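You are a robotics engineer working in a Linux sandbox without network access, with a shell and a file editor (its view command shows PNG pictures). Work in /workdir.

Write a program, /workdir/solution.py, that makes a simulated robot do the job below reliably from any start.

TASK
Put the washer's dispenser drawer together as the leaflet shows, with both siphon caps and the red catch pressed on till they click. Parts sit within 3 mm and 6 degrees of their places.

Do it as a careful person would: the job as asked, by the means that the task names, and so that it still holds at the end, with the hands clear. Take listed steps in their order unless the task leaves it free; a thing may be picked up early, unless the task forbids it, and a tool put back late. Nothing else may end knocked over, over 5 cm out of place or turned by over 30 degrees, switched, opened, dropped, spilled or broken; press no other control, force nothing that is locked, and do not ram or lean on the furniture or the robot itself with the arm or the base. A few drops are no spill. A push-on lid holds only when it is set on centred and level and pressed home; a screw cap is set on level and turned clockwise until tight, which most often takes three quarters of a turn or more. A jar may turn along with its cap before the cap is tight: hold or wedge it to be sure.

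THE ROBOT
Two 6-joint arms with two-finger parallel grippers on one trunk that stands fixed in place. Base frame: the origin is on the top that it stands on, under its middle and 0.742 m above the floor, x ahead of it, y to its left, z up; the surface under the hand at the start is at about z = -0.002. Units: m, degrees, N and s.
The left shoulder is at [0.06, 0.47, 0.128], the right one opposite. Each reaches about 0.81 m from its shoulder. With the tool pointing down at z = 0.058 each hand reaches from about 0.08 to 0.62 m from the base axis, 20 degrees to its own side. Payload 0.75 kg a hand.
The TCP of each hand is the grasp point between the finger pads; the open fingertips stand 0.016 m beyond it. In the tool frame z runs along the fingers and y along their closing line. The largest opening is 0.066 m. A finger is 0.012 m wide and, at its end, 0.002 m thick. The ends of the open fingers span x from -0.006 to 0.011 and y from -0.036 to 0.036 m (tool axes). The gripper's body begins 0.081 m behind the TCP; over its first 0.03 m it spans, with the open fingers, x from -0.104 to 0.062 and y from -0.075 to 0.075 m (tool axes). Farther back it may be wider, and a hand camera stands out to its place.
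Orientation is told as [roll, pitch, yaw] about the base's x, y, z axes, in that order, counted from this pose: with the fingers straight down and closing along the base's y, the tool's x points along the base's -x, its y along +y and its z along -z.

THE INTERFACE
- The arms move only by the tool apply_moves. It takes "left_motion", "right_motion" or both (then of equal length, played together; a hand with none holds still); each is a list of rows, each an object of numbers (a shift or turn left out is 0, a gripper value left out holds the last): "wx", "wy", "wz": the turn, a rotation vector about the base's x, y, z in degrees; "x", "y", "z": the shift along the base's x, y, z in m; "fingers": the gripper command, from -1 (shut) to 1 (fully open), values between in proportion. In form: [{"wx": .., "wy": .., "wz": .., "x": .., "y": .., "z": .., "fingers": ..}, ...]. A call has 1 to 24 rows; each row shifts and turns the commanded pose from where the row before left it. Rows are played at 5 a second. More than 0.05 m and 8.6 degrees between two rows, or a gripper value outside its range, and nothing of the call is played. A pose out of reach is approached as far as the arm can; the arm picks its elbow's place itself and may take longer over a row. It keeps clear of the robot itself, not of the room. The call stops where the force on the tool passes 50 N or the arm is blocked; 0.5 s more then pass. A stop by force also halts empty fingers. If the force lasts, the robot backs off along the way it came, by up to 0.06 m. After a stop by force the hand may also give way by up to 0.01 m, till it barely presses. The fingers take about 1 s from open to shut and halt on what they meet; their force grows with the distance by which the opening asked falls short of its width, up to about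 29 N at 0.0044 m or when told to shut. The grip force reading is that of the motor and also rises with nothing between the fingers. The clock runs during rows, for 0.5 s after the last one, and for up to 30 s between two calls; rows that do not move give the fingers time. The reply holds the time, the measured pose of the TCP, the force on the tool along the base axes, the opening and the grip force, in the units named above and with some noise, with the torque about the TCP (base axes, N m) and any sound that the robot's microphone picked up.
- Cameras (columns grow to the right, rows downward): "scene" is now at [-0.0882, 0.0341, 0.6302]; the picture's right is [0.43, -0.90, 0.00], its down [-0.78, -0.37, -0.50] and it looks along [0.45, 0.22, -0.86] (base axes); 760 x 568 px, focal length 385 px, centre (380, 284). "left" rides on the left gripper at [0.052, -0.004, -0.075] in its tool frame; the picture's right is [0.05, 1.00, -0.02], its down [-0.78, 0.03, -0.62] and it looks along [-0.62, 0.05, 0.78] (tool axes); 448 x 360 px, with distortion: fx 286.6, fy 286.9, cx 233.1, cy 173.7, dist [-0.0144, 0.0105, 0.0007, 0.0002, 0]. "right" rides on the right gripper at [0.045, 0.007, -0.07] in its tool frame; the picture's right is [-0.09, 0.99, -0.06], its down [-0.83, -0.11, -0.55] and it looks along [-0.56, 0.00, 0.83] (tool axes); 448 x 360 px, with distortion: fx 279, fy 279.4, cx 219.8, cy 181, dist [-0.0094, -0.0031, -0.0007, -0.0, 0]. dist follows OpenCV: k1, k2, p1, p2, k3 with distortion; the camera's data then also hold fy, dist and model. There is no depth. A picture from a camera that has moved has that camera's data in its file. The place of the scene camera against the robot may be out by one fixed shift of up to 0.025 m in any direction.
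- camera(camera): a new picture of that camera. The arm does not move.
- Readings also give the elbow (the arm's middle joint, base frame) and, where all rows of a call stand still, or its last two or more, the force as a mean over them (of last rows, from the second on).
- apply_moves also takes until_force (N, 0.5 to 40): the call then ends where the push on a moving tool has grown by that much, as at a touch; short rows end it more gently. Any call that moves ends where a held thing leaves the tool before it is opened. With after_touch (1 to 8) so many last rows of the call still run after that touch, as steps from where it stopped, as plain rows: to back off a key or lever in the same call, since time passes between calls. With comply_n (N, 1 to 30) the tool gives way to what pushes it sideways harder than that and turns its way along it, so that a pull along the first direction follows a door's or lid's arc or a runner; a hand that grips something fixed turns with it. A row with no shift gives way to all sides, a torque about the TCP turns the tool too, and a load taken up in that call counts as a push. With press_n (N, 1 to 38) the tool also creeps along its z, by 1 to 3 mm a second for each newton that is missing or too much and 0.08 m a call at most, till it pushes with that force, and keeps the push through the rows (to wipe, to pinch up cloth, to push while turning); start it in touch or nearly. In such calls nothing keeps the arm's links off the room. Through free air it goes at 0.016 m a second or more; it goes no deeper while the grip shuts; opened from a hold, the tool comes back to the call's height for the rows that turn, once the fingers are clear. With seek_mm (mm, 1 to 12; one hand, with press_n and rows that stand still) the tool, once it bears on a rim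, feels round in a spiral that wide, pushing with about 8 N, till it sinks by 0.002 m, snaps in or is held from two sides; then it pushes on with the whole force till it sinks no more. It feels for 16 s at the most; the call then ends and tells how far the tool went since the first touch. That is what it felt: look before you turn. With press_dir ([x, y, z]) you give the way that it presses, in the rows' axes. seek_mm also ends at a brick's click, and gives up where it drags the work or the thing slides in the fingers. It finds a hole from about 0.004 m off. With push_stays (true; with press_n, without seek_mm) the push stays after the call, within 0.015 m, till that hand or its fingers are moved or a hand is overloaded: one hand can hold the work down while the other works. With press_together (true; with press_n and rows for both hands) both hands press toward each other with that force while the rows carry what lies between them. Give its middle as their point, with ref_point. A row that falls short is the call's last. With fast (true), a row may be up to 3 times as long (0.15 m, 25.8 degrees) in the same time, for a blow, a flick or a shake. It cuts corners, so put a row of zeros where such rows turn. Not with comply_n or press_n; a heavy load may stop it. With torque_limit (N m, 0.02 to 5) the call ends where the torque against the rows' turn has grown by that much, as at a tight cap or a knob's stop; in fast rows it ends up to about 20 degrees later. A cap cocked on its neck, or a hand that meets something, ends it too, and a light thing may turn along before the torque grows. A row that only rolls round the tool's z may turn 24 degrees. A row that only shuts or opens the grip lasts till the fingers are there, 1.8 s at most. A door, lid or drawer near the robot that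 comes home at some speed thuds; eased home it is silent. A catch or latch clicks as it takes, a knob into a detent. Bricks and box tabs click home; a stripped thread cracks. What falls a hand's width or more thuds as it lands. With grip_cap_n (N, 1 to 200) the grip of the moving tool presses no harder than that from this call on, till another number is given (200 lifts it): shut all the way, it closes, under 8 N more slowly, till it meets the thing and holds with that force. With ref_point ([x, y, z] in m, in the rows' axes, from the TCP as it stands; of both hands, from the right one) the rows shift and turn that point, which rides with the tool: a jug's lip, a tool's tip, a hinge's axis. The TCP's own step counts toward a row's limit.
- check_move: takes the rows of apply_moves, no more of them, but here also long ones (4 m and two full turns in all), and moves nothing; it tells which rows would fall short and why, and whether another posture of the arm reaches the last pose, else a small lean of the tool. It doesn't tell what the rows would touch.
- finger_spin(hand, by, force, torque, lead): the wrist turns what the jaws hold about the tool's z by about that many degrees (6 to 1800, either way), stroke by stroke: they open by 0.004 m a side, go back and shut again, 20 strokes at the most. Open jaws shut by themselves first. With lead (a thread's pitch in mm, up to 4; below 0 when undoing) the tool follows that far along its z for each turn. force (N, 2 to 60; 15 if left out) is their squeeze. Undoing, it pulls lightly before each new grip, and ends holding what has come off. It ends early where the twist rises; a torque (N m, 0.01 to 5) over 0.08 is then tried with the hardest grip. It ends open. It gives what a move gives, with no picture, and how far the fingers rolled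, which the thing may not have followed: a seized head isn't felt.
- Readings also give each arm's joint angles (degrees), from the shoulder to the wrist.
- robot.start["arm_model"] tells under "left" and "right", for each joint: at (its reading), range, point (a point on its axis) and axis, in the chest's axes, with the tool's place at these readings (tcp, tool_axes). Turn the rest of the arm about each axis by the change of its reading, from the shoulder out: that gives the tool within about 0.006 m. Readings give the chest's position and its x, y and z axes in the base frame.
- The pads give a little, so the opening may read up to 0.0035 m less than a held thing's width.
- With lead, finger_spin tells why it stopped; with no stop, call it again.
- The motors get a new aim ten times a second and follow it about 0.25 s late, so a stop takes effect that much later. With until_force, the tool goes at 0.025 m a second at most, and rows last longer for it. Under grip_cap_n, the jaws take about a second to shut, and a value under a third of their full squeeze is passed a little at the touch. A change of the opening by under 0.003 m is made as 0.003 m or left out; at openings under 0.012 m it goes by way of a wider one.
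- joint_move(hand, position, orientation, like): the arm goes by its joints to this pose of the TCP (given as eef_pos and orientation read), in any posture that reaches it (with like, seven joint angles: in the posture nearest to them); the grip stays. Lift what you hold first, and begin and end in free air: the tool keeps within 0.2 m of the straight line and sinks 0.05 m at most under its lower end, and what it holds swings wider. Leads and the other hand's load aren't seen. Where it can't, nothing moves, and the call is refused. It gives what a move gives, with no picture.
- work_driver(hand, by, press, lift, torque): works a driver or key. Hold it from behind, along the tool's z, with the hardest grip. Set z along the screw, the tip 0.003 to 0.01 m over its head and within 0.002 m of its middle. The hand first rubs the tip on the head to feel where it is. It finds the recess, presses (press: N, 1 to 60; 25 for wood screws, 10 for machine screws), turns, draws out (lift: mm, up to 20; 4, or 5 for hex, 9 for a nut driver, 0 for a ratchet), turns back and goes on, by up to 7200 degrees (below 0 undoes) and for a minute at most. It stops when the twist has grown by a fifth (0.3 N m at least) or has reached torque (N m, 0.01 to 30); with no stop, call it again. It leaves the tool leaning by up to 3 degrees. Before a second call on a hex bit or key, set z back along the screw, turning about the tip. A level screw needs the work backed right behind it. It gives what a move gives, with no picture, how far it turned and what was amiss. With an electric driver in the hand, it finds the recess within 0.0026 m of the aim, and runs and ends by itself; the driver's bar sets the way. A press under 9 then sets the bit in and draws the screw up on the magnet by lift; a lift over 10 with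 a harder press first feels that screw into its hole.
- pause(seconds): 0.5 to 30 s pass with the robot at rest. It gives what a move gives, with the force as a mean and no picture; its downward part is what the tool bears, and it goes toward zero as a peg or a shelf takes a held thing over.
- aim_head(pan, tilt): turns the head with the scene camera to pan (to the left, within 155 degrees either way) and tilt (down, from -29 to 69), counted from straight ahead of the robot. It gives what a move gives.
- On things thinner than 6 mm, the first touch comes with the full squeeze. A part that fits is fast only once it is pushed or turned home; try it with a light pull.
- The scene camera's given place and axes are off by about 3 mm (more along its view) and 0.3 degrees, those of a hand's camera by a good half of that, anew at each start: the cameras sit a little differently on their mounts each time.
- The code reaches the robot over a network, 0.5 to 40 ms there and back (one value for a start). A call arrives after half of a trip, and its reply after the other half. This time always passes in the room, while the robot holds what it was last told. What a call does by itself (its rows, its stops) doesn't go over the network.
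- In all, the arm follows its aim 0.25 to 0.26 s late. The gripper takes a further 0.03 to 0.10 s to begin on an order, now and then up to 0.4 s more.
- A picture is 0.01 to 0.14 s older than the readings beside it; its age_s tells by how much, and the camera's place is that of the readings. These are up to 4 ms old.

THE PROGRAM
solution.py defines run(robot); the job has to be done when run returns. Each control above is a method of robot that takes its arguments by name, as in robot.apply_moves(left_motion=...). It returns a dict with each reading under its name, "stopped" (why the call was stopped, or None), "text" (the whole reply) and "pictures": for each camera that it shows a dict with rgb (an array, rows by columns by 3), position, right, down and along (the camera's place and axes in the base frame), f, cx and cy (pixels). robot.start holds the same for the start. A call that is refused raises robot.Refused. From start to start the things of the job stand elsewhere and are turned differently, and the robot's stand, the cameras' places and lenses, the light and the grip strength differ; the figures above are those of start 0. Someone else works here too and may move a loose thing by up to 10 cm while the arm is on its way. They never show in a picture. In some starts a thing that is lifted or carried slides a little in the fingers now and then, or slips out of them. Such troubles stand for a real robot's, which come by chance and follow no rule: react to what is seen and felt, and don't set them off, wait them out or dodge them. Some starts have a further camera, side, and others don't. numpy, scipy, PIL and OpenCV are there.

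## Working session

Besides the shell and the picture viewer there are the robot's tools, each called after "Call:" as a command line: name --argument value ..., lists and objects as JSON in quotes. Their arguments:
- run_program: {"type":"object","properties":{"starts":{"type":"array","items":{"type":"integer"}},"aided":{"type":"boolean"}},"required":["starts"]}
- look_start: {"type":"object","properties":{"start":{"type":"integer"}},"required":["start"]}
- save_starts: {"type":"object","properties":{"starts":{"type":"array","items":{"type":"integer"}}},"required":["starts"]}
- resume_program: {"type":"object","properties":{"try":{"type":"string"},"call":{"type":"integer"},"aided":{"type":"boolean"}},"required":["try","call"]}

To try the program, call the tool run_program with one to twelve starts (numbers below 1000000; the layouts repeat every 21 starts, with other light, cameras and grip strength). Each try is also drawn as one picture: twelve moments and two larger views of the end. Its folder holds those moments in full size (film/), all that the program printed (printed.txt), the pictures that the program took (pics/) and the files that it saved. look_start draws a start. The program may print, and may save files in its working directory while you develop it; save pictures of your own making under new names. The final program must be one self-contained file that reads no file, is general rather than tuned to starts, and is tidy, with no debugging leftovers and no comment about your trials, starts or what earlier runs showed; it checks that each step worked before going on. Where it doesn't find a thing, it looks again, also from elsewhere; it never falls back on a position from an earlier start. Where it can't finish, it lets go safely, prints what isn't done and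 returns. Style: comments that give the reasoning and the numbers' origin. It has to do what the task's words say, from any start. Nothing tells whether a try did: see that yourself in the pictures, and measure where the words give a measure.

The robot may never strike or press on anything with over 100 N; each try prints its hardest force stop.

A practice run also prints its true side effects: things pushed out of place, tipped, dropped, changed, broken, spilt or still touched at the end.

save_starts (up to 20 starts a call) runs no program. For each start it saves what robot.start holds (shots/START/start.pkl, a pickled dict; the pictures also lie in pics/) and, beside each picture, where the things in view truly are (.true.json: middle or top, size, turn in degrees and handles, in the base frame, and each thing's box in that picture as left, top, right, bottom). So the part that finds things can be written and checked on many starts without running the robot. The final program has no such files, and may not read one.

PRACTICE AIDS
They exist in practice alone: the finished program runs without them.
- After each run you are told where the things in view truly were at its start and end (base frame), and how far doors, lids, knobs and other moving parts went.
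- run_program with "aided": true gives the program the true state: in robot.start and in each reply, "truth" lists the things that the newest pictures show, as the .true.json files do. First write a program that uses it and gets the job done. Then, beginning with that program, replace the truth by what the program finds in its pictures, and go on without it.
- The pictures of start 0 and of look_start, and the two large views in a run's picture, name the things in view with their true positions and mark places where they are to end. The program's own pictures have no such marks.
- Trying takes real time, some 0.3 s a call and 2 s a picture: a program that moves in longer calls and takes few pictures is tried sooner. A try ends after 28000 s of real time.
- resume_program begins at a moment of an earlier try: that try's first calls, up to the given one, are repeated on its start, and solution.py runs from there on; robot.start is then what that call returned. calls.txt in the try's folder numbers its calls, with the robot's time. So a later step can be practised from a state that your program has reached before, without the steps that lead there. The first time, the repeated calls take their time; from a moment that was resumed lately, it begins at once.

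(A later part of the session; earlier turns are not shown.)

```bash
cd /workdir && cat src/f_view.py src/g_world.py
```

```text
# ----------------------------------------------------------------------------------------
# Colours, and first guesses from them
# ----------------------------------------------------------------------------------------

CELL = 2 * MM
MAP_CORNER, MAP_SIZE = np.array([-0.16, -0.72]), np.array([440, 760])  # all that the hands reach
MAP_XY = np.stack(np.meshgrid(*map(np.arange, MAP_SIZE)), -1) * CELL + MAP_CORNER


def cells_of(points):
    return ((points[..., :2] - MAP_CORNER) / CELL).round().astype(np.int32)


def ramp(value, low, high):
    return np.clip((value - low) / (high - low), 0, 1)


class View:
    """A picture with the joint readings that it was taken at."""

    def __init__(self, arm, data, width):
        self.arm, self.picture = arm, Picture(data)
        q = arm.chain.joints(self.picture.told @ inverse(arm.bracket))
        self.q = arm.q if q is None else q
        for solid in finger_solids(width):
            self.picture.hide(apply(inverse(arm.mount()), solid), 4)
        self.fits = {}

    def camera(self):
        return self.arm.tool(self.q) @ self.arm.mount()

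    def colours(self):
        """How far each pixel is of each colour, from 0 to 1.

        Light and camera tint the whole picture, so hues are taken relative to the green
        table's: the commonest one, with a strong preference for the greener.
        """
        logs = np.log(cv2.GaussianBlur(self.picture.rgb.astype(np.float32), (0, 0), 1.0) + 8)
        hue = logs[..., ::2] - logs[..., 1:2]
        lit = (self.picture.hidden == 0) & (logs[..., 1] > 4)
        bins = np.linspace(-0.9, 0.3, 61)
        counts = np.histogram2d(*hue[lit][::5].T, (bins, bins))[0]
        votes = ndimage.gaussian_filter(counts, 1.0) * np.exp(-7 * np.add.outer(bins[1:], bins[1:]))
        votes *= np.abs(np.subtract.outer(bins[1:], bins[1:])) < 0.36
        mode = bins[list(np.unravel_index(votes.argmax(), votes.shape))] + 0.01
        table = lit & (np.abs(hue - mode).max(2) < 0.05)
        if not table.any():
            table = ~table
        red, blue = np.moveaxis(hue - np.median(hue[table], axis=0), 2, 0)
        light = logs[..., 1] - np.median(logs[table, 1])
        result = {"blue": ramp(blue - 0.6 * red, 0.2, 0.4), "orange": ramp(red - 0.6 * blue, 0.35, 0.65),
                  "wood": ramp(red - 0.6 * blue, 0.2, 0.4)}
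        plain = 1 - np.maximum(result["blue"], result["wood"])
        pale = red + 0.7 * blue
        result["white"] = plain * ramp(pale + 0.15 * light, 0.08, 0.2) * ramp(light, -0.6, -0.3)
        result["grey"] = plain * ramp(pale, 0.1, 0.22) * ramp(light, 0.55, 0.3)
        result["table"] = plain * ramp(pale + 0.15 * np.maximum(light, 0), 0.2, 0.1)
        return result

    def from_above(self, image, height):
        """An image of this view laid on the map, as if all that it shows were at that height."""
        coarse = MAP_XY[4::8, 4::8] - CELL / 2
        points = apply(inverse(self.camera()), np.dstack([coarse, np.full(coarse.shape[:2], height)]))
        uv = cv2.resize(self.picture.project(points).astype(np.float32), tuple(MAP_SIZE))
        return pixels_at(np.float32(image * (self.picture.hidden == 0)), uv)

    def covered(self, corners):
        mask = np.zeros_like(self.picture.hidden)
        uv = self.picture.project(apply(inverse(self.camera()), corners))
        return cv2.fillConvexPoly(mask, cv2.convexHull(uv.round().astype(np.int32)), 1)

    def within(self, outline, colour):
        """The share of this colour just inside an outline."""
        inside = (outline.uv - 2.5 * outline.normal)[outline.rim]
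        return pixels_at(self.colours[colour], inside[None]).mean() if len(inside) else 0.0

    def guesses(self, model, rest, scale, floor, taken):
        """Up to six distinct (score, pose) of a part resting that way, best first.

        A silhouette scores 1 if it is filled with the part's colour and ringed by the table's.
        """
        eye, corners = self.camera()[:3, 3], model.shape.corners * scale
        size = np.linalg.norm(np.ptp(corners, axis=0))
        height, half = floor + np.ptp(corners @ rest[2]) / 2, int(0.8 * size / CELL) + 6
        paint = self.from_above(self.colours[model.colour] * ~taken, height)
        signed = np.pad(paint - self.from_above(self.colours["table"], height), half)
        patches = cv2.morphologyEx(np.uint8(paint > 0.5), cv2.MORPH_CLOSE, np.ones((5, 5)))
        _, _, boxes, middles = cv2.connectedComponentsWithStats(patches)
        found, distinct = [], []
        for (x, y, wide, high, area), middle in zip(boxes[1:], middles[1:] * CELL + MAP_CORNER):
            if area * CELL ** 2 < 0.06 * size ** 2:
                continue
            for yaw in range(0, 360, 10 if size > 0.1 else 15):
                rotation = turn_z(yaw * DEG) @ rest
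                rays = apply(model.resting(rotation, middle, floor, scale), corners) - eye
                shadow = eye + rays * (height - eye[2]) / np.minimum(rays[:, 2:], -MM)
                inner = np.zeros((2 * half + 1,) * 2, np.float32)
                cells = np.int32((shadow[:, :2] - middle) / CELL + half + 0.5)
                cv2.fillConvexPoly(inner, cv2.convexHull(cells), 1)
                ring = cv2.dilate(inner, np.ones((9, 9))) - inner
                match = cv2.matchTemplate(signed[y:y + high + 2 * half, x:x + wide + 2 * half],
                                          inner / (inner.sum() + 1) - ring / (ring.sum() + 1), cv2.TM_CCORR)
                _, score, _, at = cv2.minMaxLoc(match / 2)
                found.append((score, model.resting(rotation, MAP_XY[y + at[1], x + at[0]], floor, scale)))
        for score, T in sorted(found, key=lambda guess: -guess[0]):
            if score > 0.3 and len(distinct) < 6 \
                    and not any(model.alike(T, U, 0.015, 25 * DEG) for _, U in distinct):
                distinct.append((score, T))
        return distinct


# ----------------------------------------------------------------------------------------
# What is known about the room: one Kalman filter over the arms' errors and all the things
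# ----------------------------------------------------------------------------------------

def lever(offset):
    """Carries a small shift and turn about one point over to a point at `offset` from it."""
    return np.block([[np.eye(3), -cross_matrix(offset)], [np.zeros((3, 3)), np.eye(3)]])


def twice(rotation):
    return np.kron(np.eye(2), rotation)


def spread_of(mm, degrees):
    return np.diag(np.r_[np.ones(3) * mm * MM, np.ones(3) * degrees * DEG] ** 2)


class Thing:
    """`pose` is None until it is found, and in the tool's frame while it has a `holder`."""

    def __init__(self, name, model, slot):
        self.name, self.model, self.slot = name, model, slot
        self.pose = self.holder = self.on = None
        self.lead = 0.0  # how much better the pictures fit it this way round than the other


class World:
    """The state is 18 errors of each arm, the parts' common scale, the table's height, and a
    shift and a turn of each thing. Every fitted outline corrects all of them, so the arms get
    calibrated on the very parts that they handle."""

    SCALE, TABLE = 36, 37
    # Joint offsets (degrees), base (mm, degrees) and camera (mm, degrees) before any picture.
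    ARM_DOUBT = np.r_[np.array([0.8, 0.7, 0.7, 2.2, 2.2, 2.2]) * DEG, [5 * MM] * 3, [0.6 * DEG] * 3,
                      np.array([2.5, 1.5, 3.0]) * MM, [0.3 * DEG] * 3]

    def __init__(self, robot):
        self.robot = robot
        self.arms = [Arm(robot, "left"), Arm(robot, "right")]
        kinds = [("drawer", DRAWER), ("fascia", FASCIA), ("softener insert", SOFTENER_INSERT),
                 ("bleach insert", BLEACH_INSERT), ("block", BLOCK), ("gate", GATE),
                 ("softener cap", SOFTENER_CAP), ("bleach cap", BLEACH_CAP), ("catch", CATCH)]
        self.things = [Thing(name, model, slice(38 + 6 * i, 44 + 6 * i))
                       for i, (name, model) in enumerate(kinds)]
        self.scale, self.table = 1.0, 0.0
        self.bare = np.zeros(MAP_SIZE[::-1], bool)  # where the table's top has been seen
        self.doubt_all()

    def __getitem__(self, name):
        return next(thing for thing in self.things if thing.name == name)

    def doubt_all(self):
        self.cov = np.diag(np.r_[self.ARM_DOUBT, self.ARM_DOUBT, 0.05, 8 * MM,
                                 np.zeros(6 * len(self.things))] ** 2)

    def put(self, thing, T, spread, on=None, holder=None):
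        """Start a thing's estimate afresh: on the table, on another thing or in a hand."""
        thing.pose, thing.on, thing.holder = T, on, holder
        follows = np.zeros((6, len(self.cov)))
        if on is not None:
            follows[:, on.slot] = lever(T[:3, 3] - on.pose[:3, 3])
            follows[:3, self.SCALE] = (T[:3, 3] - on.pose[:3, 3]) / self.scale
        elif holder is None:
            follows[2, [self.TABLE, self.SCALE]] = 1, (T[2, 3] - self.table) / self.scale
        shared = follows @ self.cov
        self.cov[thing.slot], self.cov[:, thing.slot] = shared, shared.T
        self.cov[thing.slot, thing.slot] = shared @ follows.T + spread

    def loosen(self, thing, spread):
        """Allow for a thing having moved, together with whatever sits on it."""
        follows = np.zeros((len(self.cov), 6))
        for other in self.load_of(thing):
            follows[other.slot] = lever(other.pose[:3, 3] - thing.pose[:3, 3])
        self.cov += follows @ spread @ follows.T

    def load_of(self, thing):
        return [thing] + [rider for other in self.placed() if other.on is thing for rider in self.load_of(other)]

    def lose(self, thing):
        for other in self.load_of(thing):
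            other.pose = other.holder = None

    def sight(self, view, T, in_hand):
        """A pose in the camera's frame, and how that changes with the arm's errors."""
        arm, first = view.arm, 18 * self.arms.index(view.arm)
        tool, camera = arm.tool(view.q), view.camera()
        T = tool @ T if in_hand else T
        H = np.zeros((6, len(self.cov)))
        H[:, first + 12:first + 18] = -lever(T[:3, 3] - camera[:3, 3]) @ twice(tool[:3, :3])
        if not in_hand:
            joints = twice(arm.base()[:3, :3]) @ arm.chain.jacobian(view.q + arm.errors[:6])
            H[:, first:first + 6] = -lever(T[:3, 3] - tool[:3, 3]) @ joints
            H[:, first + 6:first + 12] = -lever(T[:3, 3] - arm.chain.shoulder)
        return inverse(camera) @ T, twice(camera[:3, :3].T) @ H

    def expect(self, view, thing):
        """Where a picture should show a thing, that pose's Jacobian, and one picture's noise."""
        guess, H = self.sight(view, thing.pose, thing.holder is not None)
        frame = view.arm.mount() if thing.holder else view.camera()
        H[:, thing.slot] = twice(frame[:3, :3].T)
        H[:3, self.SCALE] = -guess[:3, 3] / self.scale
        # Edges show some tenths of a millimetre off, which falsifies small things' distance.
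        shape = thing.model.shape
        error = 0.7 * MM / np.linalg.norm(shape.high - shape.low)
        ray = np.r_[guess[:3, 3], 0, 0, 0] * error
        noise = np.outer(ray, ray) + spread_of(0.15, 0.5 * error / DEG)
        if not thing.holder:
            # What the 18 errors leave unexplained of an arm's pose.
            noise += lever(guess[:3, 3]) @ spread_of(0.3, 0.1) @ lever(guess[:3, 3]).T
        return guess, H, noise

    def correct(self, fit, guess, H, noise):
        shared = self.cov @ H.T
        gain = shared @ np.linalg.inv(np.eye(6) + fit.information @ (H @ shared + noise))
        step = gain @ (fit.pull + fit.information @ difference(fit.pose, guess))
        self.cov -= gain @ fit.information @ shared.T
        self.cov = (self.cov + self.cov.T) / 2
        for i, arm in enumerate(self.arms):
            arm.errors = arm.errors + step[18 * i:18 * i + 18]
        self.scale, self.table = self.scale + step[self.SCALE], self.table + step[self.TABLE]
        for thing in self.things:
            if thing.pose is not None:
                thing.pose = nudged(thing.pose, step[thing.slot])

    def find_fingers(self, arm, data, width):
        """The fingertips' place in the picture shows where the camera really sits."""
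        view, tips = View(arm, data, width), fingertip_model(width)
        guess, H = self.sight(view, np.eye(4), True)
        noise = spread_of(0.4, 1.0)
        fit = search_fit(Picture(data), tips, 1.0, guess, H @ self.cov @ H.T + noise)
        if fit.support > 0.6 and fit.surprise < 25:
            self.correct(fit, guess, H, noise)

    def placed(self):
        return [thing for thing in self.things if thing.pose is not None and thing.holder is None]

    def corners(self, thing):
        return apply(thing.pose, thing.model.shape.corners * self.scale)

    def in_front(self, view, thing, guess):
        """The things that may hide some of this one, with their poses in the camera's frame."""
        def cone(model, T):
            middle = apply(T, model.shape.middle * self.scale)
            radius = 0.6 * np.linalg.norm(model.shape.high - model.shape.low)
            return unit(middle), math.asin(min(1, radius / np.linalg.norm(middle)))

        way, angle = cone(thing.model, guess)
        result = []
        for other in self.things:
            if other is not thing and other.pose is not None and other.holder in (None, view.arm):
                T = inverse(view.arm.mount() if other.holder else view.camera()) @ other.pose
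                other_way, other_angle = cone(other.model, T)
                if way @ other_way > math.cos(angle + other_angle):
                    result.append((other.model, T))
        return result

    def fit(self, view, thing, looser=np.zeros((6, 6)), search=True):
        guess, H, noise = self.expect(view, thing)
        spread = H @ self.cov @ H.T + noise + H[:, thing.slot] @ looser @ H[:, thing.slot].T
        fit = (search_fit if search else Fit)(view.picture, thing.model, self.scale, guess, spread,
                                              self.in_front(view, thing, guess))
        fit.good = fit.support > 0.5 and fit.evidence > 25 and fit.surprise < 25 \
            and view.within(fit.outline, "table") < 0.3
        return fit

    def play(self, thing):
        """How a thing may have shifted unnoticed: between the pads, or on its ground."""
        if thing.holder:
            arm = lever(thing.pose[:3, 3] - PAD)
            return arm @ spread_of((3, 0.5, 3), (2, 7, 2)) @ arm.T
        return spread_of((4, 4, 0.1), (0.1, 0.1, 6)) if thing.on is None else spread_of(3, 4)

    def track(self, view, thing):
        """Use what a picture shows of a known thing. Bare table in its place means that it's gone."""
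        guess = self.expect(view, thing)[0]
        expected = Outline(view.picture, thing.model, self.scale, guess, self.in_front(view, thing, guess))
        if expected.weight.sum() < 40:
            return
        fit = self.fit(view, thing)
        if expected.share > 0.3 and not (fit.good and fit.support > 0.75 and fit.surprise < 12):
            shifted_fit = self.fit(view, thing, self.play(thing))
            if shifted_fit.good and shifted_fit.support > (fit.support + 0.08 if fit.good else 0.6):
                self.loosen(thing, self.play(thing))
                fit = shifted_fit
        if fit.good:
            self.correct(fit, *self.expect(view, thing))
            view.fits[thing] = fit
            if thing.model.two_ended and thing.on is None and thing.holder is None and thing.lead < 3:
                self.weigh_ends(view, thing)
        elif expected.share > 0.3 and view.within(expected, "table") > 0.4 and not thing.holder:
            self.lose(thing)

    def weigh_ends(self, view, thing):
        """Compare a thing with itself turned end for end, and turn it if that fits better."""
        T, model = thing.pose, thing.model
        turned = turn_z(math.pi) @ T[:3, :3]
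        if model is CATCH:
            turned = T[:3, :3] @ turn_y(math.pi)
        rival = model.resting(turned, apply(T, model.shape.middle * self.scale), self.table, self.scale)
        looser = spread_of((4, 4, 0), (0, 0, 2))
        if model is CATCH:
            seen = view.fits[thing].pose
            thing.lead += self.slot_shows(view, seen) - self.slot_shows(view, seen @ inverse(T) @ rival)
        else:
            ours = self.fit(view, thing, looser)
            thing.pose = rival
            theirs = self.fit(view, thing, looser)
            thing.pose = T
            thing.lead += 4 * (ours.support - theirs.support) * ramp(min(ours.share, theirs.share), 0.4, 0.8)
        if thing.lead < -0.2:
            thing.lead *= -1
            self.put(thing, rival, looser + spread_of(0.3, 0.3))
            fit = self.fit(view, thing)
            if fit.good:
                self.correct(fit, *self.expect(view, thing))

    def slot_shows(self, view, T):
        """From 1 if the catch, at T in the camera's frame, shows a dark slot in its foot, to -1."""
        facing = T[:3, 2] @ unit(T[:3, 3])
        slot = [(x, y, 0) for x in (-4, 0, 4) for y in (-1.5, 1.5)]
        wall = [(x, y, 0) for x in (-4, 0, 4) for y in (-6.7, 6.7)] + [(-11.5, 0, 0), (11.5, 0, 0)]
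        uv = [view.picture.project(apply(T, np.array(ring) * MM * self.scale)) for ring in (slot, wall)]
        if facing < 0.25 or not view.picture.shows(np.vstack(uv)).all():
            return 0.0
        red = [np.median(pixels_at(np.float32(view.picture.rgb[..., 0]), at[None])) + 5 for at in uv]
        pixels = 8 * MM * facing * view.picture.focal[0] / T[2, 3]
        return 1.5 * ramp(pixels, 2.5, 8) * np.clip(math.log(red[1] / red[0]) / 0.17 - 1, -1, 1)

    def find(self, thing, views):
        """Look for a thing on the table in these pictures."""
        model, best = thing.model, (1.35, None, None, None)
        self.lose(thing)
        known = [self.corners(other) for other in self.placed()]
        for rank, rest in enumerate(model.rests):
            # A hollow part's plain sides fit its outline as well as its open top does, so the
            # way that it stands best gets a head start.
            handicap = 0.2 * bool(rank)
            for view in views if best[0] < 1.85 - handicap else ():
                taken = sum(map(view.covered, known), np.zeros_like(view.picture.hidden))
                taken = cv2.dilate(taken, np.ones((7, 7))) > 0
                for score, T in view.guesses(model, rest, self.scale, self.table, taken):
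                    if score + 1.05 - handicap > best[0]:
                        self.put(thing, T, spread_of((6, 6, 0.3), (0.3, 0.3, 10)))
                        fit = self.fit(view, thing, search=False)
                        merit = score + fit.support + 0.1 * math.log2(0.01 + fit.evidence / 100) - handicap
                        if fit.good and merit > best[0]:
                            best = (merit, view, T, fit)
        _, first, T, fit = best
        thing.pose, thing.lead = None, 0.0
        if first is not None:
            self.put(thing, T, spread_of((50, 50, 0.3), (0.3, 0.3, 30)))
            self.correct(fit, *self.expect(first, thing))
            for view in sorted(views, key=lambda v: (v.arm is not first.arm, np.abs(v.q - first.q).sum())):
                if thing.pose is not None:
                    self.track(view, thing)

    def find_on(self, thing, ground, places, spread, views):
        """Look for a thing at some likely poses on another one."""
        best = (0, None)
        for T in places:
            self.put(thing, ground.pose @ T, spread, on=ground)
            fits = [self.fit(view, thing, search=False) for view in views]
            merit = sum(fit.evidence * (fit.support - 0.5) for fit, view in zip(fits, views)
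                        if fit.good and view.within(fit.outline, thing.model.colour) > 0.3)
            best = max(best, (merit, T), key=lambda option: option[0])
        thing.pose = None
        if best[0] > 10:
            self.put(thing, ground.pose @ best[1], spread, on=ground)
            for view in views:
                if thing.pose is not None:
                    self.track(view, thing)

    def note_bare(self, view):
        self.bare |= view.from_above(view.colours["table"], self.table) > 0.5

    def unknown_heights(self):
        """Where no table was seen, something as tall as the leaflet may stand."""
        known = np.uint8(self.bare | (MAP_XY[..., 0] < 0.2))  # nearer than that stands the robot
        for thing in self.placed():
            outline = cv2.convexHull(cells_of(self.corners(thing)))
            cv2.fillConvexPoly(known, outline, 1)
            cv2.polylines(known, [outline], True, 1, 12)
        self.bare = known > 0
        known = ndimage.binary_fill_holes(cv2.morphologyEx(known, cv2.MORPH_CLOSE, np.ones((15, 15))))
        return np.minimum(2.5 * CELL * cv2.distanceTransform(np.uint8(~known), cv2.DIST_L2, 5), 0.27)

    def picture(self, arm):
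        return self.robot.camera(camera=arm.hand)["pictures"][arm.hand]

    def look(self, arm):
        view = View(arm, self.picture(arm), arm.width)
        # Let the joint offsets drift a little, so that they fit best where the arm now works.
        joints = np.arange(6) + 18 * self.arms.index(arm)
        self.cov[joints, joints] += (0.02 * DEG) ** 2
        for thing in sorted(self.things, key=lambda thing: thing.holder is None):
            if thing.pose is not None and thing.holder in (None, arm):
                self.track(view, thing)
        return view
```

```bash
cd /workdir && cat src/h_space.py src/i_plan.py exp/survey0.py
```

```text
# ----------------------------------------------------------------------------------------
# Free space and routes
# ----------------------------------------------------------------------------------------

def skin(corners, spacing):
    """Points along all the lines between a small solid's corners."""
    points = np.vstack([np.linspace(a, b, int(np.linalg.norm(b - a) / spacing) + 2)
                        for a, b in itertools.combinations(corners, 2)])
    kept = np.unique((points / spacing).round(), axis=0, return_index=True)[1]
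    return np.vstack([corners, points[kept]])


FINGER_SKIN = np.vstack([skin(FINGER_END, 6 * MM), skin(FINGER_ROOT[8:], 15 * MM)])
# The finger rail, the big camera on the -x side, and the gripper's motor up to the wrist.
BODY_SKIN = np.vstack([skin(block(*box) * MM, 18 * MM) for box in (
    (16, 75, (-100, -72)), ((-100, -50), 28, (-135, -96)), ((-60, 35), 35, (-230, -95)))])


def hand_points(arm, width):
    camera = block(10, 10, (-17, 3)) * MM + arm.bracket[:3, 3]
    return np.vstack(finger_solids(width, [FINGER_SKIN]) + [BODY_SKIN, camera])


class Space:
    """A height map of the table and what stands on it, but for the things `without`."""

    # The head's post leans back from the base frame's origin.
    POST_FOOT, POST_WAY, POST_RADIUS = np.array([0, 0, 0.12]), unit([-0.3, 0, 1]), 0.028

    def __init__(self, world, without=()):
        self.floor = world.table
        self.top = world.unknown_heights() + np.float32(world.table)
        stands = [((0, 0), 0.055, 0.075), ((0, 0), 0.037, 0.135)]
        stands += [(arm.chain.shoulder[:2], 0.065, 0.16) for arm in world.arms]
        for place, radius, height in stands:
            self._raise(rod(radius / MM, (0, height / MM)) * MM + np.r_[place, 0], [])
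        for thing in world.things:
            if thing.pose is not None and thing.holder is None and thing not in without:
                for solid in thing.model.shape.parts:
                    corners = [apply(thing.pose, part * world.scale) for part in solid]
                    self._raise(corners[0], corners[1:] if thing.pose[2, 2] > 0.99 else [])
        self._grown = {}

    def _raise(self, corners, hollows):
        layer = np.full_like(self.top, -1)
        for part, height in [(corners, corners[:, 2].max())] + [(h, h[:, 2].min()) for h in hollows]:
            cv2.fillConvexPoly(layer, cv2.convexHull(cells_of(part)), float(height))
        np.maximum(self.top, layer, self.top)

    def heights(self, points, margin):
        """The highest thing within `margin` of each point, seen from above."""
        if margin not in self._grown:
            disc = cv2.getStructuringElement(cv2.MORPH_ELLIPSE, (2 * round(margin / CELL) + 1,) * 2)
            self._grown[margin] = cv2.dilate(self.top, disc)
        cells = cells_of(points).clip(0, MAP_SIZE - 1)
        return self._grown[margin][cells[:, 1], cells[:, 0]]

    def gap(self, points, margin):
        """The least height of points over everything that is within `margin` beside them."""
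        post = np.linalg.norm(np.cross(points - self.POST_FOOT, self.POST_WAY), axis=1).min()
        return min((points[:, 2] - self.heights(points, margin)).min(), post - self.POST_RADIUS)


def joint_line(arm, a, b, step):
    """Joint readings from a to b, about `step` of the tool's way apart and slower at both ends."""
    poses = [arm.chain.tool(q) for q in np.linspace(a, b, 7)]
    ways = np.array([difference(T, U) for T, U in zip(poses[1:], poses)])
    rows = max(np.linalg.norm(ways[:, :3], axis=1).sum() / step,
               np.linalg.norm(ways[:, 3:], axis=1).sum() / (6 * DEG), np.abs(b - a).max() / (7 * DEG))
    t = np.linspace(0, 1, int(rows) + 3)[1:]
    return list(a + np.outer(t - 0.06 * np.sin(2 * math.pi * t), b - a))


def drawn_in(arm, q, rise, reach):
    """The posture with the wrist higher and at most `reach` from the shoulder."""
    T, points, _ = arm.chain.frames(q)
    wrist = points[3] + rise * UP - arm.chain.shoulder
    out = np.linalg.norm(wrist[:2])
    wrist[:2] *= min(1, math.sqrt(max(reach ** 2 - wrist[2] ** 2, 0.2 ** 2)) / out)
    result = arm.chain.joints(shifted(T, arm.chain.shoulder + wrist - points[3]), q)
    if result is None:
        return q
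    return result if arm.strain(result) < 3 else np.r_[result[:3], q[3:]]


def route(arm, goal, space, points, step):
    """The lowest of a few arched ways to `goal` that keeps these points of the tool clear."""
    def gap(q):
        return space.gap(apply(arm.tool(q), points), 16 * MM)

    wanted = min(22 * MM, gap(arm.q) - 2 * MM, gap(goal) - 2 * MM)
    best = (-math.inf, None)
    for rise, reach in [(0, 1), (0.04, 0.59), (0.1, 0.58), (0.1, 0.45), (0.2, 0.5), (0.12, 0.3)]:
        stops = [arm.q, goal]
        if rise:
            stops[1:1] = [drawn_in(arm, q, rise, reach) for q in stops]
        path = [q for a, b in zip(stops, stops[1:]) for q in joint_line(arm, a, b, step)]
        least = min(map(gap, path + list((np.array(path[1:]) + path[:-1]) / 2)))
        if least >= wanted:
            return path
        best = max(best, (least, path), key=lambda option: option[0])
    if best[0] < min(wanted, 0) - 0.01:
        raise Trouble("there is no clear way for the arm")
    return best[1]


def viewpoints(arm, space, target, distance, tilts):
    """Clear postures, with their costs, from which the hand's camera looks at a point.

    The camera is aimed some 35 degrees off the fingers, so a tilt of 35 looks straight down.
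    """
    mount, points = arm.mount(), hand_points(arm, OPEN)
    for yaw, (rank, tilt) in itertools.product(range(0, 360, 20), enumerate(tilts)):
        rotation = turn_z(yaw * DEG) @ FINGERS_DOWN @ turn_y(tilt * DEG)
        T = pose(rotation, target - rotation @ (mount[:3, 3] + mount[:3, 2] * distance))
        q = arm.joints_for(T)
        if arm.strain(q) < 5 and space.gap(apply(T, points), 16 * MM) > 18 * MM:
            yield arm.strain(q) + 0.6 * rank + 0.3 * np.abs(q - arm.q).max(), q


# ----------------------------------------------------------------------------------------
# The leaflet's steps, and choosing a hand and a grip for each
# ----------------------------------------------------------------------------------------

class Grip:
    """The pads pinch `width` mm at `point` of a part. They close along the part's y axis turned
    by `yaw`, and the hand leans by `lean` degrees about that line, camera side up."""

    def __init__(self, point, width, yaw, lean, cost=0.0, deeper=0.0):
        self.point, self.width, self.cost = np.array(point) * MM, width * MM, cost
        self.rotation = turn_z(yaw * DEG) @ FINGERS_DOWN @ turn_y(lean * DEG)
        self.pad = PAD - [0, 0, deeper * MM]

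    def tool(self, scale):
        return pose(self.rotation, self.point * scale - self.rotation @ self.pad)

    def opening(self, scale, spare):
        return min(OPEN, self.width * scale + spare)


# Leans with their costs. A part that stands is taken from above, leaning only for reach. One
# that lies has to turn by a right angle: about half of it at the table and half at its seat.
FROM_ABOVE = [(0, 0), (12, 0.3), (-12, 0.3), (24, 1), (-24, 1.2), (34, 2)]
ASLANT = [(40, 0), (45, 0.2), (35, 0.2), (-45, 2), (-50, 2)]


def grips(point, width, yaws, leans, cost=0.0, deeper=0.0):
    return [Grip(point, width, yaw, lean, cost + extra, deeper) for yaw in yaws for lean, extra in leans]


class Step:
    """A part, its seat on its `ground` (mm), and the height over that where it meets the rim."""

    def __init__(self, name, ground, seat, mouth, all_grips, clicks=False):
        self.name, self.ground, self.grips, self.clicks = name, ground, all_grips, clicks
        self.seat, self.mouth = np.array(seat) * MM, mouth * MM


INSERT_GRIPS = grips((0, 0, 42), 52.4, [90], FROM_ABOVE) + grips((0, 0, 42), 52.4, [90], ASLANT, 3)
CAP_GRIPS = (grips((0, 0, 48), 23, [0], ASLANT + FROM_ABOVE, deeper=2.5)
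             + grips((0, 0, 33), 18, [0], [(90, 0), (-90, 0), (70, 1), (-70, 1), (110, 1), (-110, 1),
                                           (135, 2), (-135, 2)], deeper=2))
CATCH_GRIPS = grips((0, 0, 12), 28, [90], ASLANT + FROM_ABOVE + [
    (90, 0), (-90, 0), (70, 1), (-70, 1), (110, 1), (-110, 1), (135, 2), (-135, 2)], deeper=-0.5)
STEPS = [
    Step("gate", "drawer", (-28.5, 23.5, 3), 33, grips((0, 0, 42), 8, [0], FROM_ABOVE)),
    Step("catch", "drawer", (34, 75.5, 30), 11, CATCH_GRIPS, clicks=True),
    Step("bleach insert", "drawer", (34, 30.5, 3), 33, INSERT_GRIPS),
    Step("softener insert", "drawer", (34, -41.5, 3), 53, INSERT_GRIPS),
    Step("bleach cap", "bleach insert", (0, 0, 5), 31, CAP_GRIPS, clicks=True),
    Step("softener cap", "softener insert", (0, 0, 5), 31, CAP_GRIPS, clicks=True),
    Step("fascia", "drawer", (0, -99.8, 5), 51, grips((0, -1.35, 59), 13.9, [0, 180], FROM_ABOVE)),
]

PICK_SPARE, DROP_SPARE = 16 * MM, 8 * MM  # how much wider than the part the jaws open


def backed_off(T, by):
    return shifted(T, -by * T[:3, 2])


class Planner:
    def __init__(self, world, step):
        self.world, self.step, self.thing = world, step, world[step.name]
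        self.space = Space(world, [self.thing])

    def cost(self, arm, poses, opening):
        """The cost of passing through these tool poses, the first of which is the grip's own."""
        cost = max(arm.strain(arm.joints_for(T)) for T in poses)
        if cost < math.inf:
            points = hand_points(arm, opening)
            tips = points[:, 2] > -15 * MM
            for T in poses:
                placed = apply(T, points)
                if self.space.gap(placed[tips], 0) < MM or self.space.gap(placed[~tips], 4 * MM) < 4 * MM:
                    return math.inf
                cost += 0.7 * (self.space.gap(placed[tips], 4 * MM) < MM)
                cost += 0.7 * (self.space.gap(placed[~tips], 16 * MM) < 8 * MM)
        return cost

    def options(self, T, picking, rise, among=None):
        """For each (arm, grip) that works on the part at T: its cost and the part's best twin."""
        scale, result = self.world.scale, {}
        for arm, grip in among or itertools.product(self.world.arms, self.step.grips):
            opening = grip.opening(scale, PICK_SPARE if picking else DROP_SPARE)
            for twin in self.thing.model.twins:
                tool = T @ twin @ grip.tool(scale)
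                if abs(tool[2, 1]) < 0.14 and tool[2, 2] < -0.45:
                    poses = [tool, shifted(tool, rise * UP)] + [backed_off(tool, 0.045)] * picking
                    cost = self.cost(arm, poses, opening) + grip.cost / 2
                    if cost < result.get((arm, grip), [math.inf])[0]:
                        result[arm, grip] = cost, twin
        return result

    def spots(self, arms):
        """Free places on the table within easy reach of these arms, best first."""
        shape = self.thing.model.shape
        room = cv2.distanceTransform(np.uint8(self.space.top < self.world.table + MM), cv2.DIST_L2, 5) * CELL
        room -= np.sort(shape.high - shape.low)[0] / 2
        cost = 8 * np.maximum(0.06 - room, 0) + 100 * ((room < 0.014) | (MAP_XY[..., 0] < 0.1))
        for arm in self.world.arms:
            reach = np.linalg.norm(MAP_XY - arm.chain.shoulder[:2], axis=2)
            cost += 100 * (reach < 0.2) + 40 * (reach - 0.36) ** 2 * (arm in arms)
        for _ in range(14):
            at = np.unravel_index(cost.argmin(), cost.shape)
            if cost[at] < 100:
                yield cost[at], MAP_XY[at]
                cost[np.linalg.norm(MAP_XY - MAP_XY[at], axis=2) < 0.035] = 100

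    def plan(self, seat):
        """The next (arm, grip, twin to take, goal): the seat's twin, or else a stop on the table.

        A stop lets the other hand take over, or the same one with another grip.
        """
        world, model = self.world, self.thing.model
        picks = self.options(self.thing.pose, True, 0.035)
        ends = self.options(seat, False, self.step.mouth + 0.02)
        best = (math.inf, None)
        for key in picks.keys() & ends.keys():
            if picks[key][0] + ends[key][0] < best[0]:
                best = (picks[key][0] + ends[key][0], (*key, picks[key][1], ends[key][1], False))
        if picks and ends:
            first, last = (min(choice, key=lambda key: choice[key][0]) for choice in (picks, ends))
            least = 5 + picks[first][0] + ends[last][0]
            for spot_cost, spot in self.spots({first[0], last[0]}):
                for (rank, rest), yaw in itertools.product(enumerate(model.rests), range(0, 360, 30)):
                    if least + spot_cost + rank >= best[0] or yaw >= 360 / len(model.twins) and abs(rest[2, 2]) > 0.9:
                        continue
                    stop = model.resting(turn_z(yaw * DEG) @ rest, spot, world.table, world.scale)
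                    if self.space.heights(apply(stop, model.shape.points * world.scale), 12 * MM).max() > world.table + MM:
                        continue
                    drops = self.options(stop, False, 0.035, picks)
                    again = self.options(stop, True, 0.035, ends) if drops else {}
                    if again:
                        key = min(drops, key=lambda key: picks[key][0] + drops[key][0])
                        cost = 5 + spot_cost + rank + picks[key][0] + drops[key][0] \
                            + min(again[other][0] + ends[other][0] for other in again)
                        if cost < best[0]:
                            best = (cost, (*key, picks[key][1], stop @ drops[key][1], True))
        self.total = best[0]
        return best[1]

import pickle
def run(robot):
    st=robot.start;LOG=[('start',st)]
    w=World(robot);sp=Space(w)
    def snap(a,tag):
        r=robot.camera(camera=a.hand);LOG.append((tag,a.hand,a.width,r['pictures'][a.hand],r.get('truth')))
    def go(a,q): a.follow(route(a,q,sp,hand_points(a,OPEN),.035))
    for a,sg in zip(w.arms,(1,-1)):
        home=a.chain.joints(pose(FINGERS_DOWN,a.chain.shoulder+[.22,0,.12]))
        for i,(x,y) in enumerate([(.33,.5),(.36,.3),(.38,.1),(.18,.08),(.1,.26)] if sg>0 else [(.33,-.3),(.38,-.08),(.25,.1),(.12,-.17)]):
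            c=min(viewpoints(a,sp,np.array([x,y,0]),.38,(20,10,0,-10)),key=lambda v:v[0]);go(a,c[1])
            snap(a,'survey')
            if i==0:
                for o in(.04,.02): a.fingers(o);snap(a,'fingers')
                a.fingers(OPEN)
        go(a,home)
    pickle.dump(LOG,open('log.pkl','wb'))
```

```bash
cd /workdir && cat tmp/fake.py tmp/dry.py tmp/lib.py tmp/det.py tmp/plans.py; ls tmp exp runs | head -100
```

```text
"""Rough stand-in robot: soft joints, joint offsets, ray-cast pictures, kinematic grasping."""
from lib import *
from truth import truth
NAMES={'dispenser drawer':('drawer',DRAWER,(225,225,220)),'fascia panel':('fascia',FASCIA,(225,225,220)),'softener insert':('softener insert',SOFTENER_INSERT,(50,110,190)),'bleach insert':('bleach insert',BLEACH_INSERT,(220,110,30)),
'slotted block':('block',BLOCK,(190,135,70)),'liquid gate':('gate',GATE,(115,115,120)),'softener siphon cap':('softener cap',SOFTENER_CAP,(50,110,200)),'bleach siphon cap':('bleach cap',BLEACH_CAP,(225,130,30)),'release catch':('catch',CATCH,(200,45,40))}
def true_poses(T,s=None):
    if s is None: s=sum(T['dispenser drawer']['size'])/.371
    out={}
    for n,(k,m,c) in NAMES.items():
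        if n not in T: continue
        t=T[n];R=turn_z(t['yaw']*DEG)
        if 'cap' in n: R=R@turn_y(-t.get('tilt',0)*DEG)
        if 'catch' in n: R=R@turn_x(t.get('tilt',0)*DEG)
        out[k]=pose(R,np.array(t['centre'])-R@m.shape.middle*s)
    return out,s
def layout(s):
    T={}
    for k in (s%21+21,s%21,s):
        if k<40: T.update(truth(k))
    g=T['liquid gate'];T.setdefault('slotted block',dict(g,centre=np.array(g['centre'])-[0,0,.022]))
    T.setdefault('dispenser drawer leaflet',dict(centre=[.66,.15,.12],yaw=-90));T.setdefault('release catch',dict(centre=[.17,-.1,0],yaw=40,tilt=90))
    return T
class Fake:
    class Refused(Exception): pass
    def __init__(s,k,offsets=1):
        s.start=pickle.load(open(f'/workdir/shots/{k}/start.pkl','rb'));T=layout(k);s.P,s.s=true_poses(T);s.rng=rng=np.random.default_rng(k)
        s.z=s.P['drawer'][2,3];s.M={v[0]:v[1] for v in NAMES.values()};s.C={v[0]:v[2] for v in NAMES.values()}
        for n in s.P: s.P[n][2,3]+=s.z+(.005*s.s if n=='gate' else 0)-apply(s.P[n],s.M[n].shape.corners*s.s)[:,2].min()
        L=T['dispenser drawer leaflet'];s.fixed=[(pose(turn_z(L['yaw']*DEG)@turn_x(-35*DEG),L['centre']),[[hull_of(block(205,1,158)*MM)[0]]],(215,212,205)),(np.eye(4),[[hull_of(rod(53,(-10,70))*MM)[0]]],(120,120,115))]
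        s.A={};s.calls=s.pics=s.rows=0;s.held={};s.events=[];s.home=set();s.hook=None
        for h in('left','right'):
            a=s.A[h]=Arm(s,h);a.errors=rng.normal(0,1,18)*World.ARM_DOUBT*.85*offsets;a.width=OPEN;s.held[h]=None
        for h in s.A: s.start['pictures'][h]=s.camera(h)['pictures'][h]
    def camera(s,camera):
        s.pics+=1;a=s.A[camera];d=dict(s.start['pictures'][camera]);told=a.chain.tool(a.q)@a.bracket
        d.update(position=told[:3,3],right=told[:3,0],down=told[:3,1],along=told[:3,2]);p=Picture(d);C=a.tool()@a.mount()
        if not hasattr(a,'rays'): a.rays=p.rays(np.stack(np.meshgrid(np.arange(448),np.arange(360)),-1))
        W=a.rays@C[:3,:3].T;Z=np.where(W[...,2]<0,(s.z-C[2,3])/np.minimum(W[...,2],-1e-6),9.);X=C[:3,3]+W*Z[...,None]
        im=np.where(((abs(X[...,0]-.32)<.48)&(abs(X[...,1]-.1)<.75))[...,None],[85.,120,95],[150.,140,135])
        I=inverse(C);items=[(I@s.pose_of(n),s.s,s.M[n].shape.solids,s.M[n].shape.parts,s.C[n]) for n in s.P]+[(I@T,1,so,None,c) for T,so,c in s.fixed]
        F=finger_solids(a.width);items.append((inverse(a.mount()),1,[[hull_of(f)[0]] for f in F],[[f] for f in F],(30,30,30)))
        for T,k,solids,parts,col in items:
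            for i,pl in enumerate(solids):
                st=1
                if parts:
                    c=apply(T,parts[i][0]*k)
                    if c[:,2].max()<0: continue
                    uv=p.project(c);lo=np.clip(uv.min(0)-3,0,p.size).astype(int);hi=np.clip(uv.max(0)+4,0,p.size).astype(int)
                    if (hi<=lo).any(): continue
                else: lo,hi,st=(0,0),p.size,4
                w=(slice(lo[1],hi[1]),slice(lo[0],hi[0]));R=a.rays[w][::st,::st];sh=R.shape[:2];R=(R.reshape(-1,3)@T[:3,:3]).astype('f4');o=inverse(T)[:3,3]/k
                def span(P):
                    sl=R@P[:,:3].T.astype('f4')+1e-9;t=-(P[:,:3]@o+P[:,3]).astype('f4')/sl;e=np.where(sl<0,t,-9);l=np.where(sl>0,t,9);return e.max(1),l.min(1),P[e.argmax(1),:3],-P[l.argmin(1),:3]
                e,l,n,_=span(pl[0]);dark=np.ones(len(e))
                for P in pl[1:]:
                    e2,l2,_,n2=span(P);m=(e2<=e)&(l2>e);e=np.where(m,l2,e);n=np.where(m[:,None],n2,n);dark[m]=.3 if len(P)>22 or np.ptp(parts[i][1][:,0])<.02 else .8
                n=n@(C@T)[:3,:3].T;sha=((.68+.3*n[:,2]+.1*n[:,0]+.05*n[:,1])*dark).reshape(sh);z=np.where((e<l)&(e>0),e*k,99).reshape(sh)
                if st>1: z,sha=(v.repeat(st,0).repeat(st,1) for v in(z,sha))
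                m=z<Z[w];Z[w][m]=z[m];im[w][m]=sha[m][:,None]*col
        d['rgb']=np.clip(cv2.GaussianBlur(im,(0,0),.8)+s.rng.normal(0,2,(360,448,1)),0,255).astype('u1')
        return {'pictures':{camera:d}}
    def pose_of(s,n):
        for h,v in s.held.items():
            if v and v[0]==n: return s.A[h].tool()@v[1]
        return s.P[n]
    def apply_moves(s,**k):
        s.calls+=1;h=[x[:-7] for x in k if x.endswith('_motion')][0];a=s.A[h];rows=k[h+'_motion'];assert 1<=len(rows)<=24;s.text='';s.stop=None;a.f=0
        for r in rows:
            s.rows+=1;d=np.array([r.get(x,0) for x in('x','y','z','wx','wy','wz')],float);assert np.linalg.norm(d[:3])<=.05 and np.linalg.norm(d[3:])<=8.6
            a.command=nudged(a.command,d*np.repeat([1,DEG],3));qc=a.chain.joints(nudged(a.command,s.rng.normal(0,1,6)*np.repeat([.0003,.001],3)*d.any()),a.q)
            if qc is None or a.chain.room(qc)<0: s.events.append('out of reach');continue
            if abs(qc-a.q).max()>.7: s.events.append('joint jump')
            q=np.clip(a.q,qc-a._lag(qc,np.ones(6)),qc-a._lag(qc,-np.ones(6)));s.physics(a,q,r)
            if s.stop: break
        out={'text':s.text,'stopped':s.stop,'t':s.rows*.2+s.calls*.5}
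        for h,a in s.A.items():
            T=a.chain.tool(a.q);out.update({h+'_eef_pos':T[:3,3].round(4),h+'_orientation':orientation_of(T).round(1),h+'_joint angles':a.chain.to_reading(a.q).round(1),h+'_force':[0,0,getattr(a,'f',0)],h+'_width':a.width})
        return out
    def physics(s,a,q,r):
        a.q=q
        if 'fingers' in r: a.width=(r['fingers']+1)/2*OPEN
if os.path.exists('/workdir/tmp/fakephys.py'): exec(open('/workdir/tmp/fakephys.py').read())
from fake import *
exec(open(sys.argv[1]).read());os.chdir('/tmp')
for s in eval(sys.argv[2]):
    t=time.time();r=Fake(s);run(r);print(s,r.calls,r.pics,r.rows,r.events,'%.0f s'%(time.time()-t))
import glob,pickle,sys,time,os
sys.path.insert(0,'/workdir/tmp')
for _f in sorted(glob.glob('/workdir/src/*.py')): exec(compile(open(_f).read(),_f,'exec'),globals())
from mont import mont
np.set_printoptions(precision=3,suppress=True,linewidth=200)
from fake import *
from calib import draw
from types import SimpleNamespace as NS
def survey(run):
    L=pickle.load(open(run,'rb'));w=World(NS(start=L[0][1]));A={a.hand:a for a in w.arms}
    for i in (3,2,1,10,9,8): w.find_fingers(A[L[i][1]],L[i][3],L[i][2])
    T={t['name']:t for l in L[1:] for t in l[4]};T.update({t['name']:t for t in L[0][1]['truth']});P,s=true_poses(T)
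    V=[View(A[l[1]],l[3],l[2]) for l in L[1:] if l[0]=='survey'];M={}
    for th in w.things:
        if th.name!='gate': M[th]=w.find(th,V)
    return w,V,P,s,M
if __name__=='__main__':
  for run in sorted(glob.glob('runs/009_start*/log.pkl')):
    t=time.time();w,V,P,s,M=survey(run);o=[]
    for th,m in M.items():
        if th.pose is None: o.append('%s MISSING'%th.name);continue
        e=np.linalg.norm(apply(th.pose,th.model.shape.middle)-apply(P[th.name],th.model.shape.middle))*1e3
        ang=next((a for a in(2,4,8,16,45,120,181) if th.model.alike(th.pose,P[th.name],9,a*DEG)),180)
        o.append('%s %.2f n%d %2.0fmm %d'%(''.join(x[0] for x in th.name.split())+th.name[-1],m,sum(th in v.fits for v in V),e,ang))
    print(run[14:-8],'%.0fs'%(time.time()-t),'%.3f'%(w.scale-s),' | '.join(o))
    import lib
    for n in('catch','fascia','softener cap','drawer'):
        th=w[n];o=[];lib.DBG=[]
        if th.pose is None: continue
        for v in V:
            if th not in v.fits: continue
            T=th.pose;m=th.model;R=m.resting(turn_z(np.pi)@T[:3,:3],apply(T,m.shape.middle*w.scale),w.table,w.scale)
            if n=='catch':
                G=v.fits[th].pose;w.mouth(v,G);w.mouth(v,G@inverse(T)@R)
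            else:
                a=w.fit(v,th,spread_of((3,3,0),(0,0,2)));th.pose=R;b=w.fit(v,th,spread_of((3,3,0),(0,0,2)));th.pose=T
                o.append('%.2f/%d'%((a.support-b.support)*(1 if m.alike(T,P[n],1,1) else -1),a.evidence))
        o+=['%s %.1f %.2f,'%('O' if d[2][:3,2]@P[n][:3,2]>0 else 'c',d[0],d[1]) for d in lib.DBG]
        print('    ',n,*o)
from fake import *
from types import SimpleNamespace as NS
for s in eval(sys.argv[1]):
    r=Fake(s);w=World(r);w.scale=r.s;w.table=r.z;L=layout(s)['dispenser drawer leaflet']
    for a in w.arms: a.errors=r.A[a.hand].errors
    Y=(MAP_XY-L['centre'][:2])@turn_z(L['yaw']*DEG)[:2,:2];w.bare=~((abs(Y[...,0])<.21)&(Y[...,1]>-.09))&(MAP_XY[...,0]<.62)&(MAP_XY[...,1]>-.55)
    for th in w.things: th.pose=r.P[th.name]
    o=[];t=time.time()
    for st in STEPS:
        seat=w[st.ground].pose@pose(None,st.seat*w.scale);pl=Planner(w,st);p=pl.plan(seat);txt=''
        for k in range(3):
            if p is None: txt+='NONE';break
            txt+='%s%d(%.1f)'%(p[0].hand[0].upper(),round(math.atan2(p[1].rotation[2,0],-p[1].rotation[2,2])/DEG),pl.total)
            if not p[4]: break
            txt+='^' if p[3][2,2]>.9 else '_';w[st.name].pose=p[3];pl=Planner(w,st);p=pl.plan(seat)
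        w[st.name].pose=seat;o.append(txt)
    print(s,'%.0fs'%(time.time()-t),' | '.join(o),flush=True)
exp:
fingers.py
joints.py
survey0.py
views.py

runs:
002_start1
004_start20
005_start0
005_start16
005_start19
005_start20
005_start4
005_start41
006_start0
006_start20
006_start9
007_start20
007_start41
007_start9
008_start0
008_start1
008_start10
008_start11
008_start2
008_start3
008_start5
008_start6
008_start7
008_start8
009_start0
009_start1
009_start10
009_start13
009_start17
009_start19
009_start2
009_start3
009_start5
009_start6
009_start7
009_start8

tmp:
a.png
b.png
ba0.py
c_cap.png
c_catch.png
c_drawer.png
c_gate.png
c_insert.png
c_panel.png
calib.py
cls.py
col.py
crop.py
det.py
dry.py
errs.py
fake.py
fing.py
fits_cap.pkl
fits_catch.pkl
fits_drawer.pkl
fits_gate.pkl
fits_insert.pkl
fits_panel.pkl
fk.py
j2.py
j3.py
leaf.py
lib.py
mont.py
o1.txt
o2.txt
ov.py
ov0.png
ov1.png
ov2.png
ov3.png
ov4.png
plans.py
plot.py
sag.py
sag2.py
steps.py
truth.py
```

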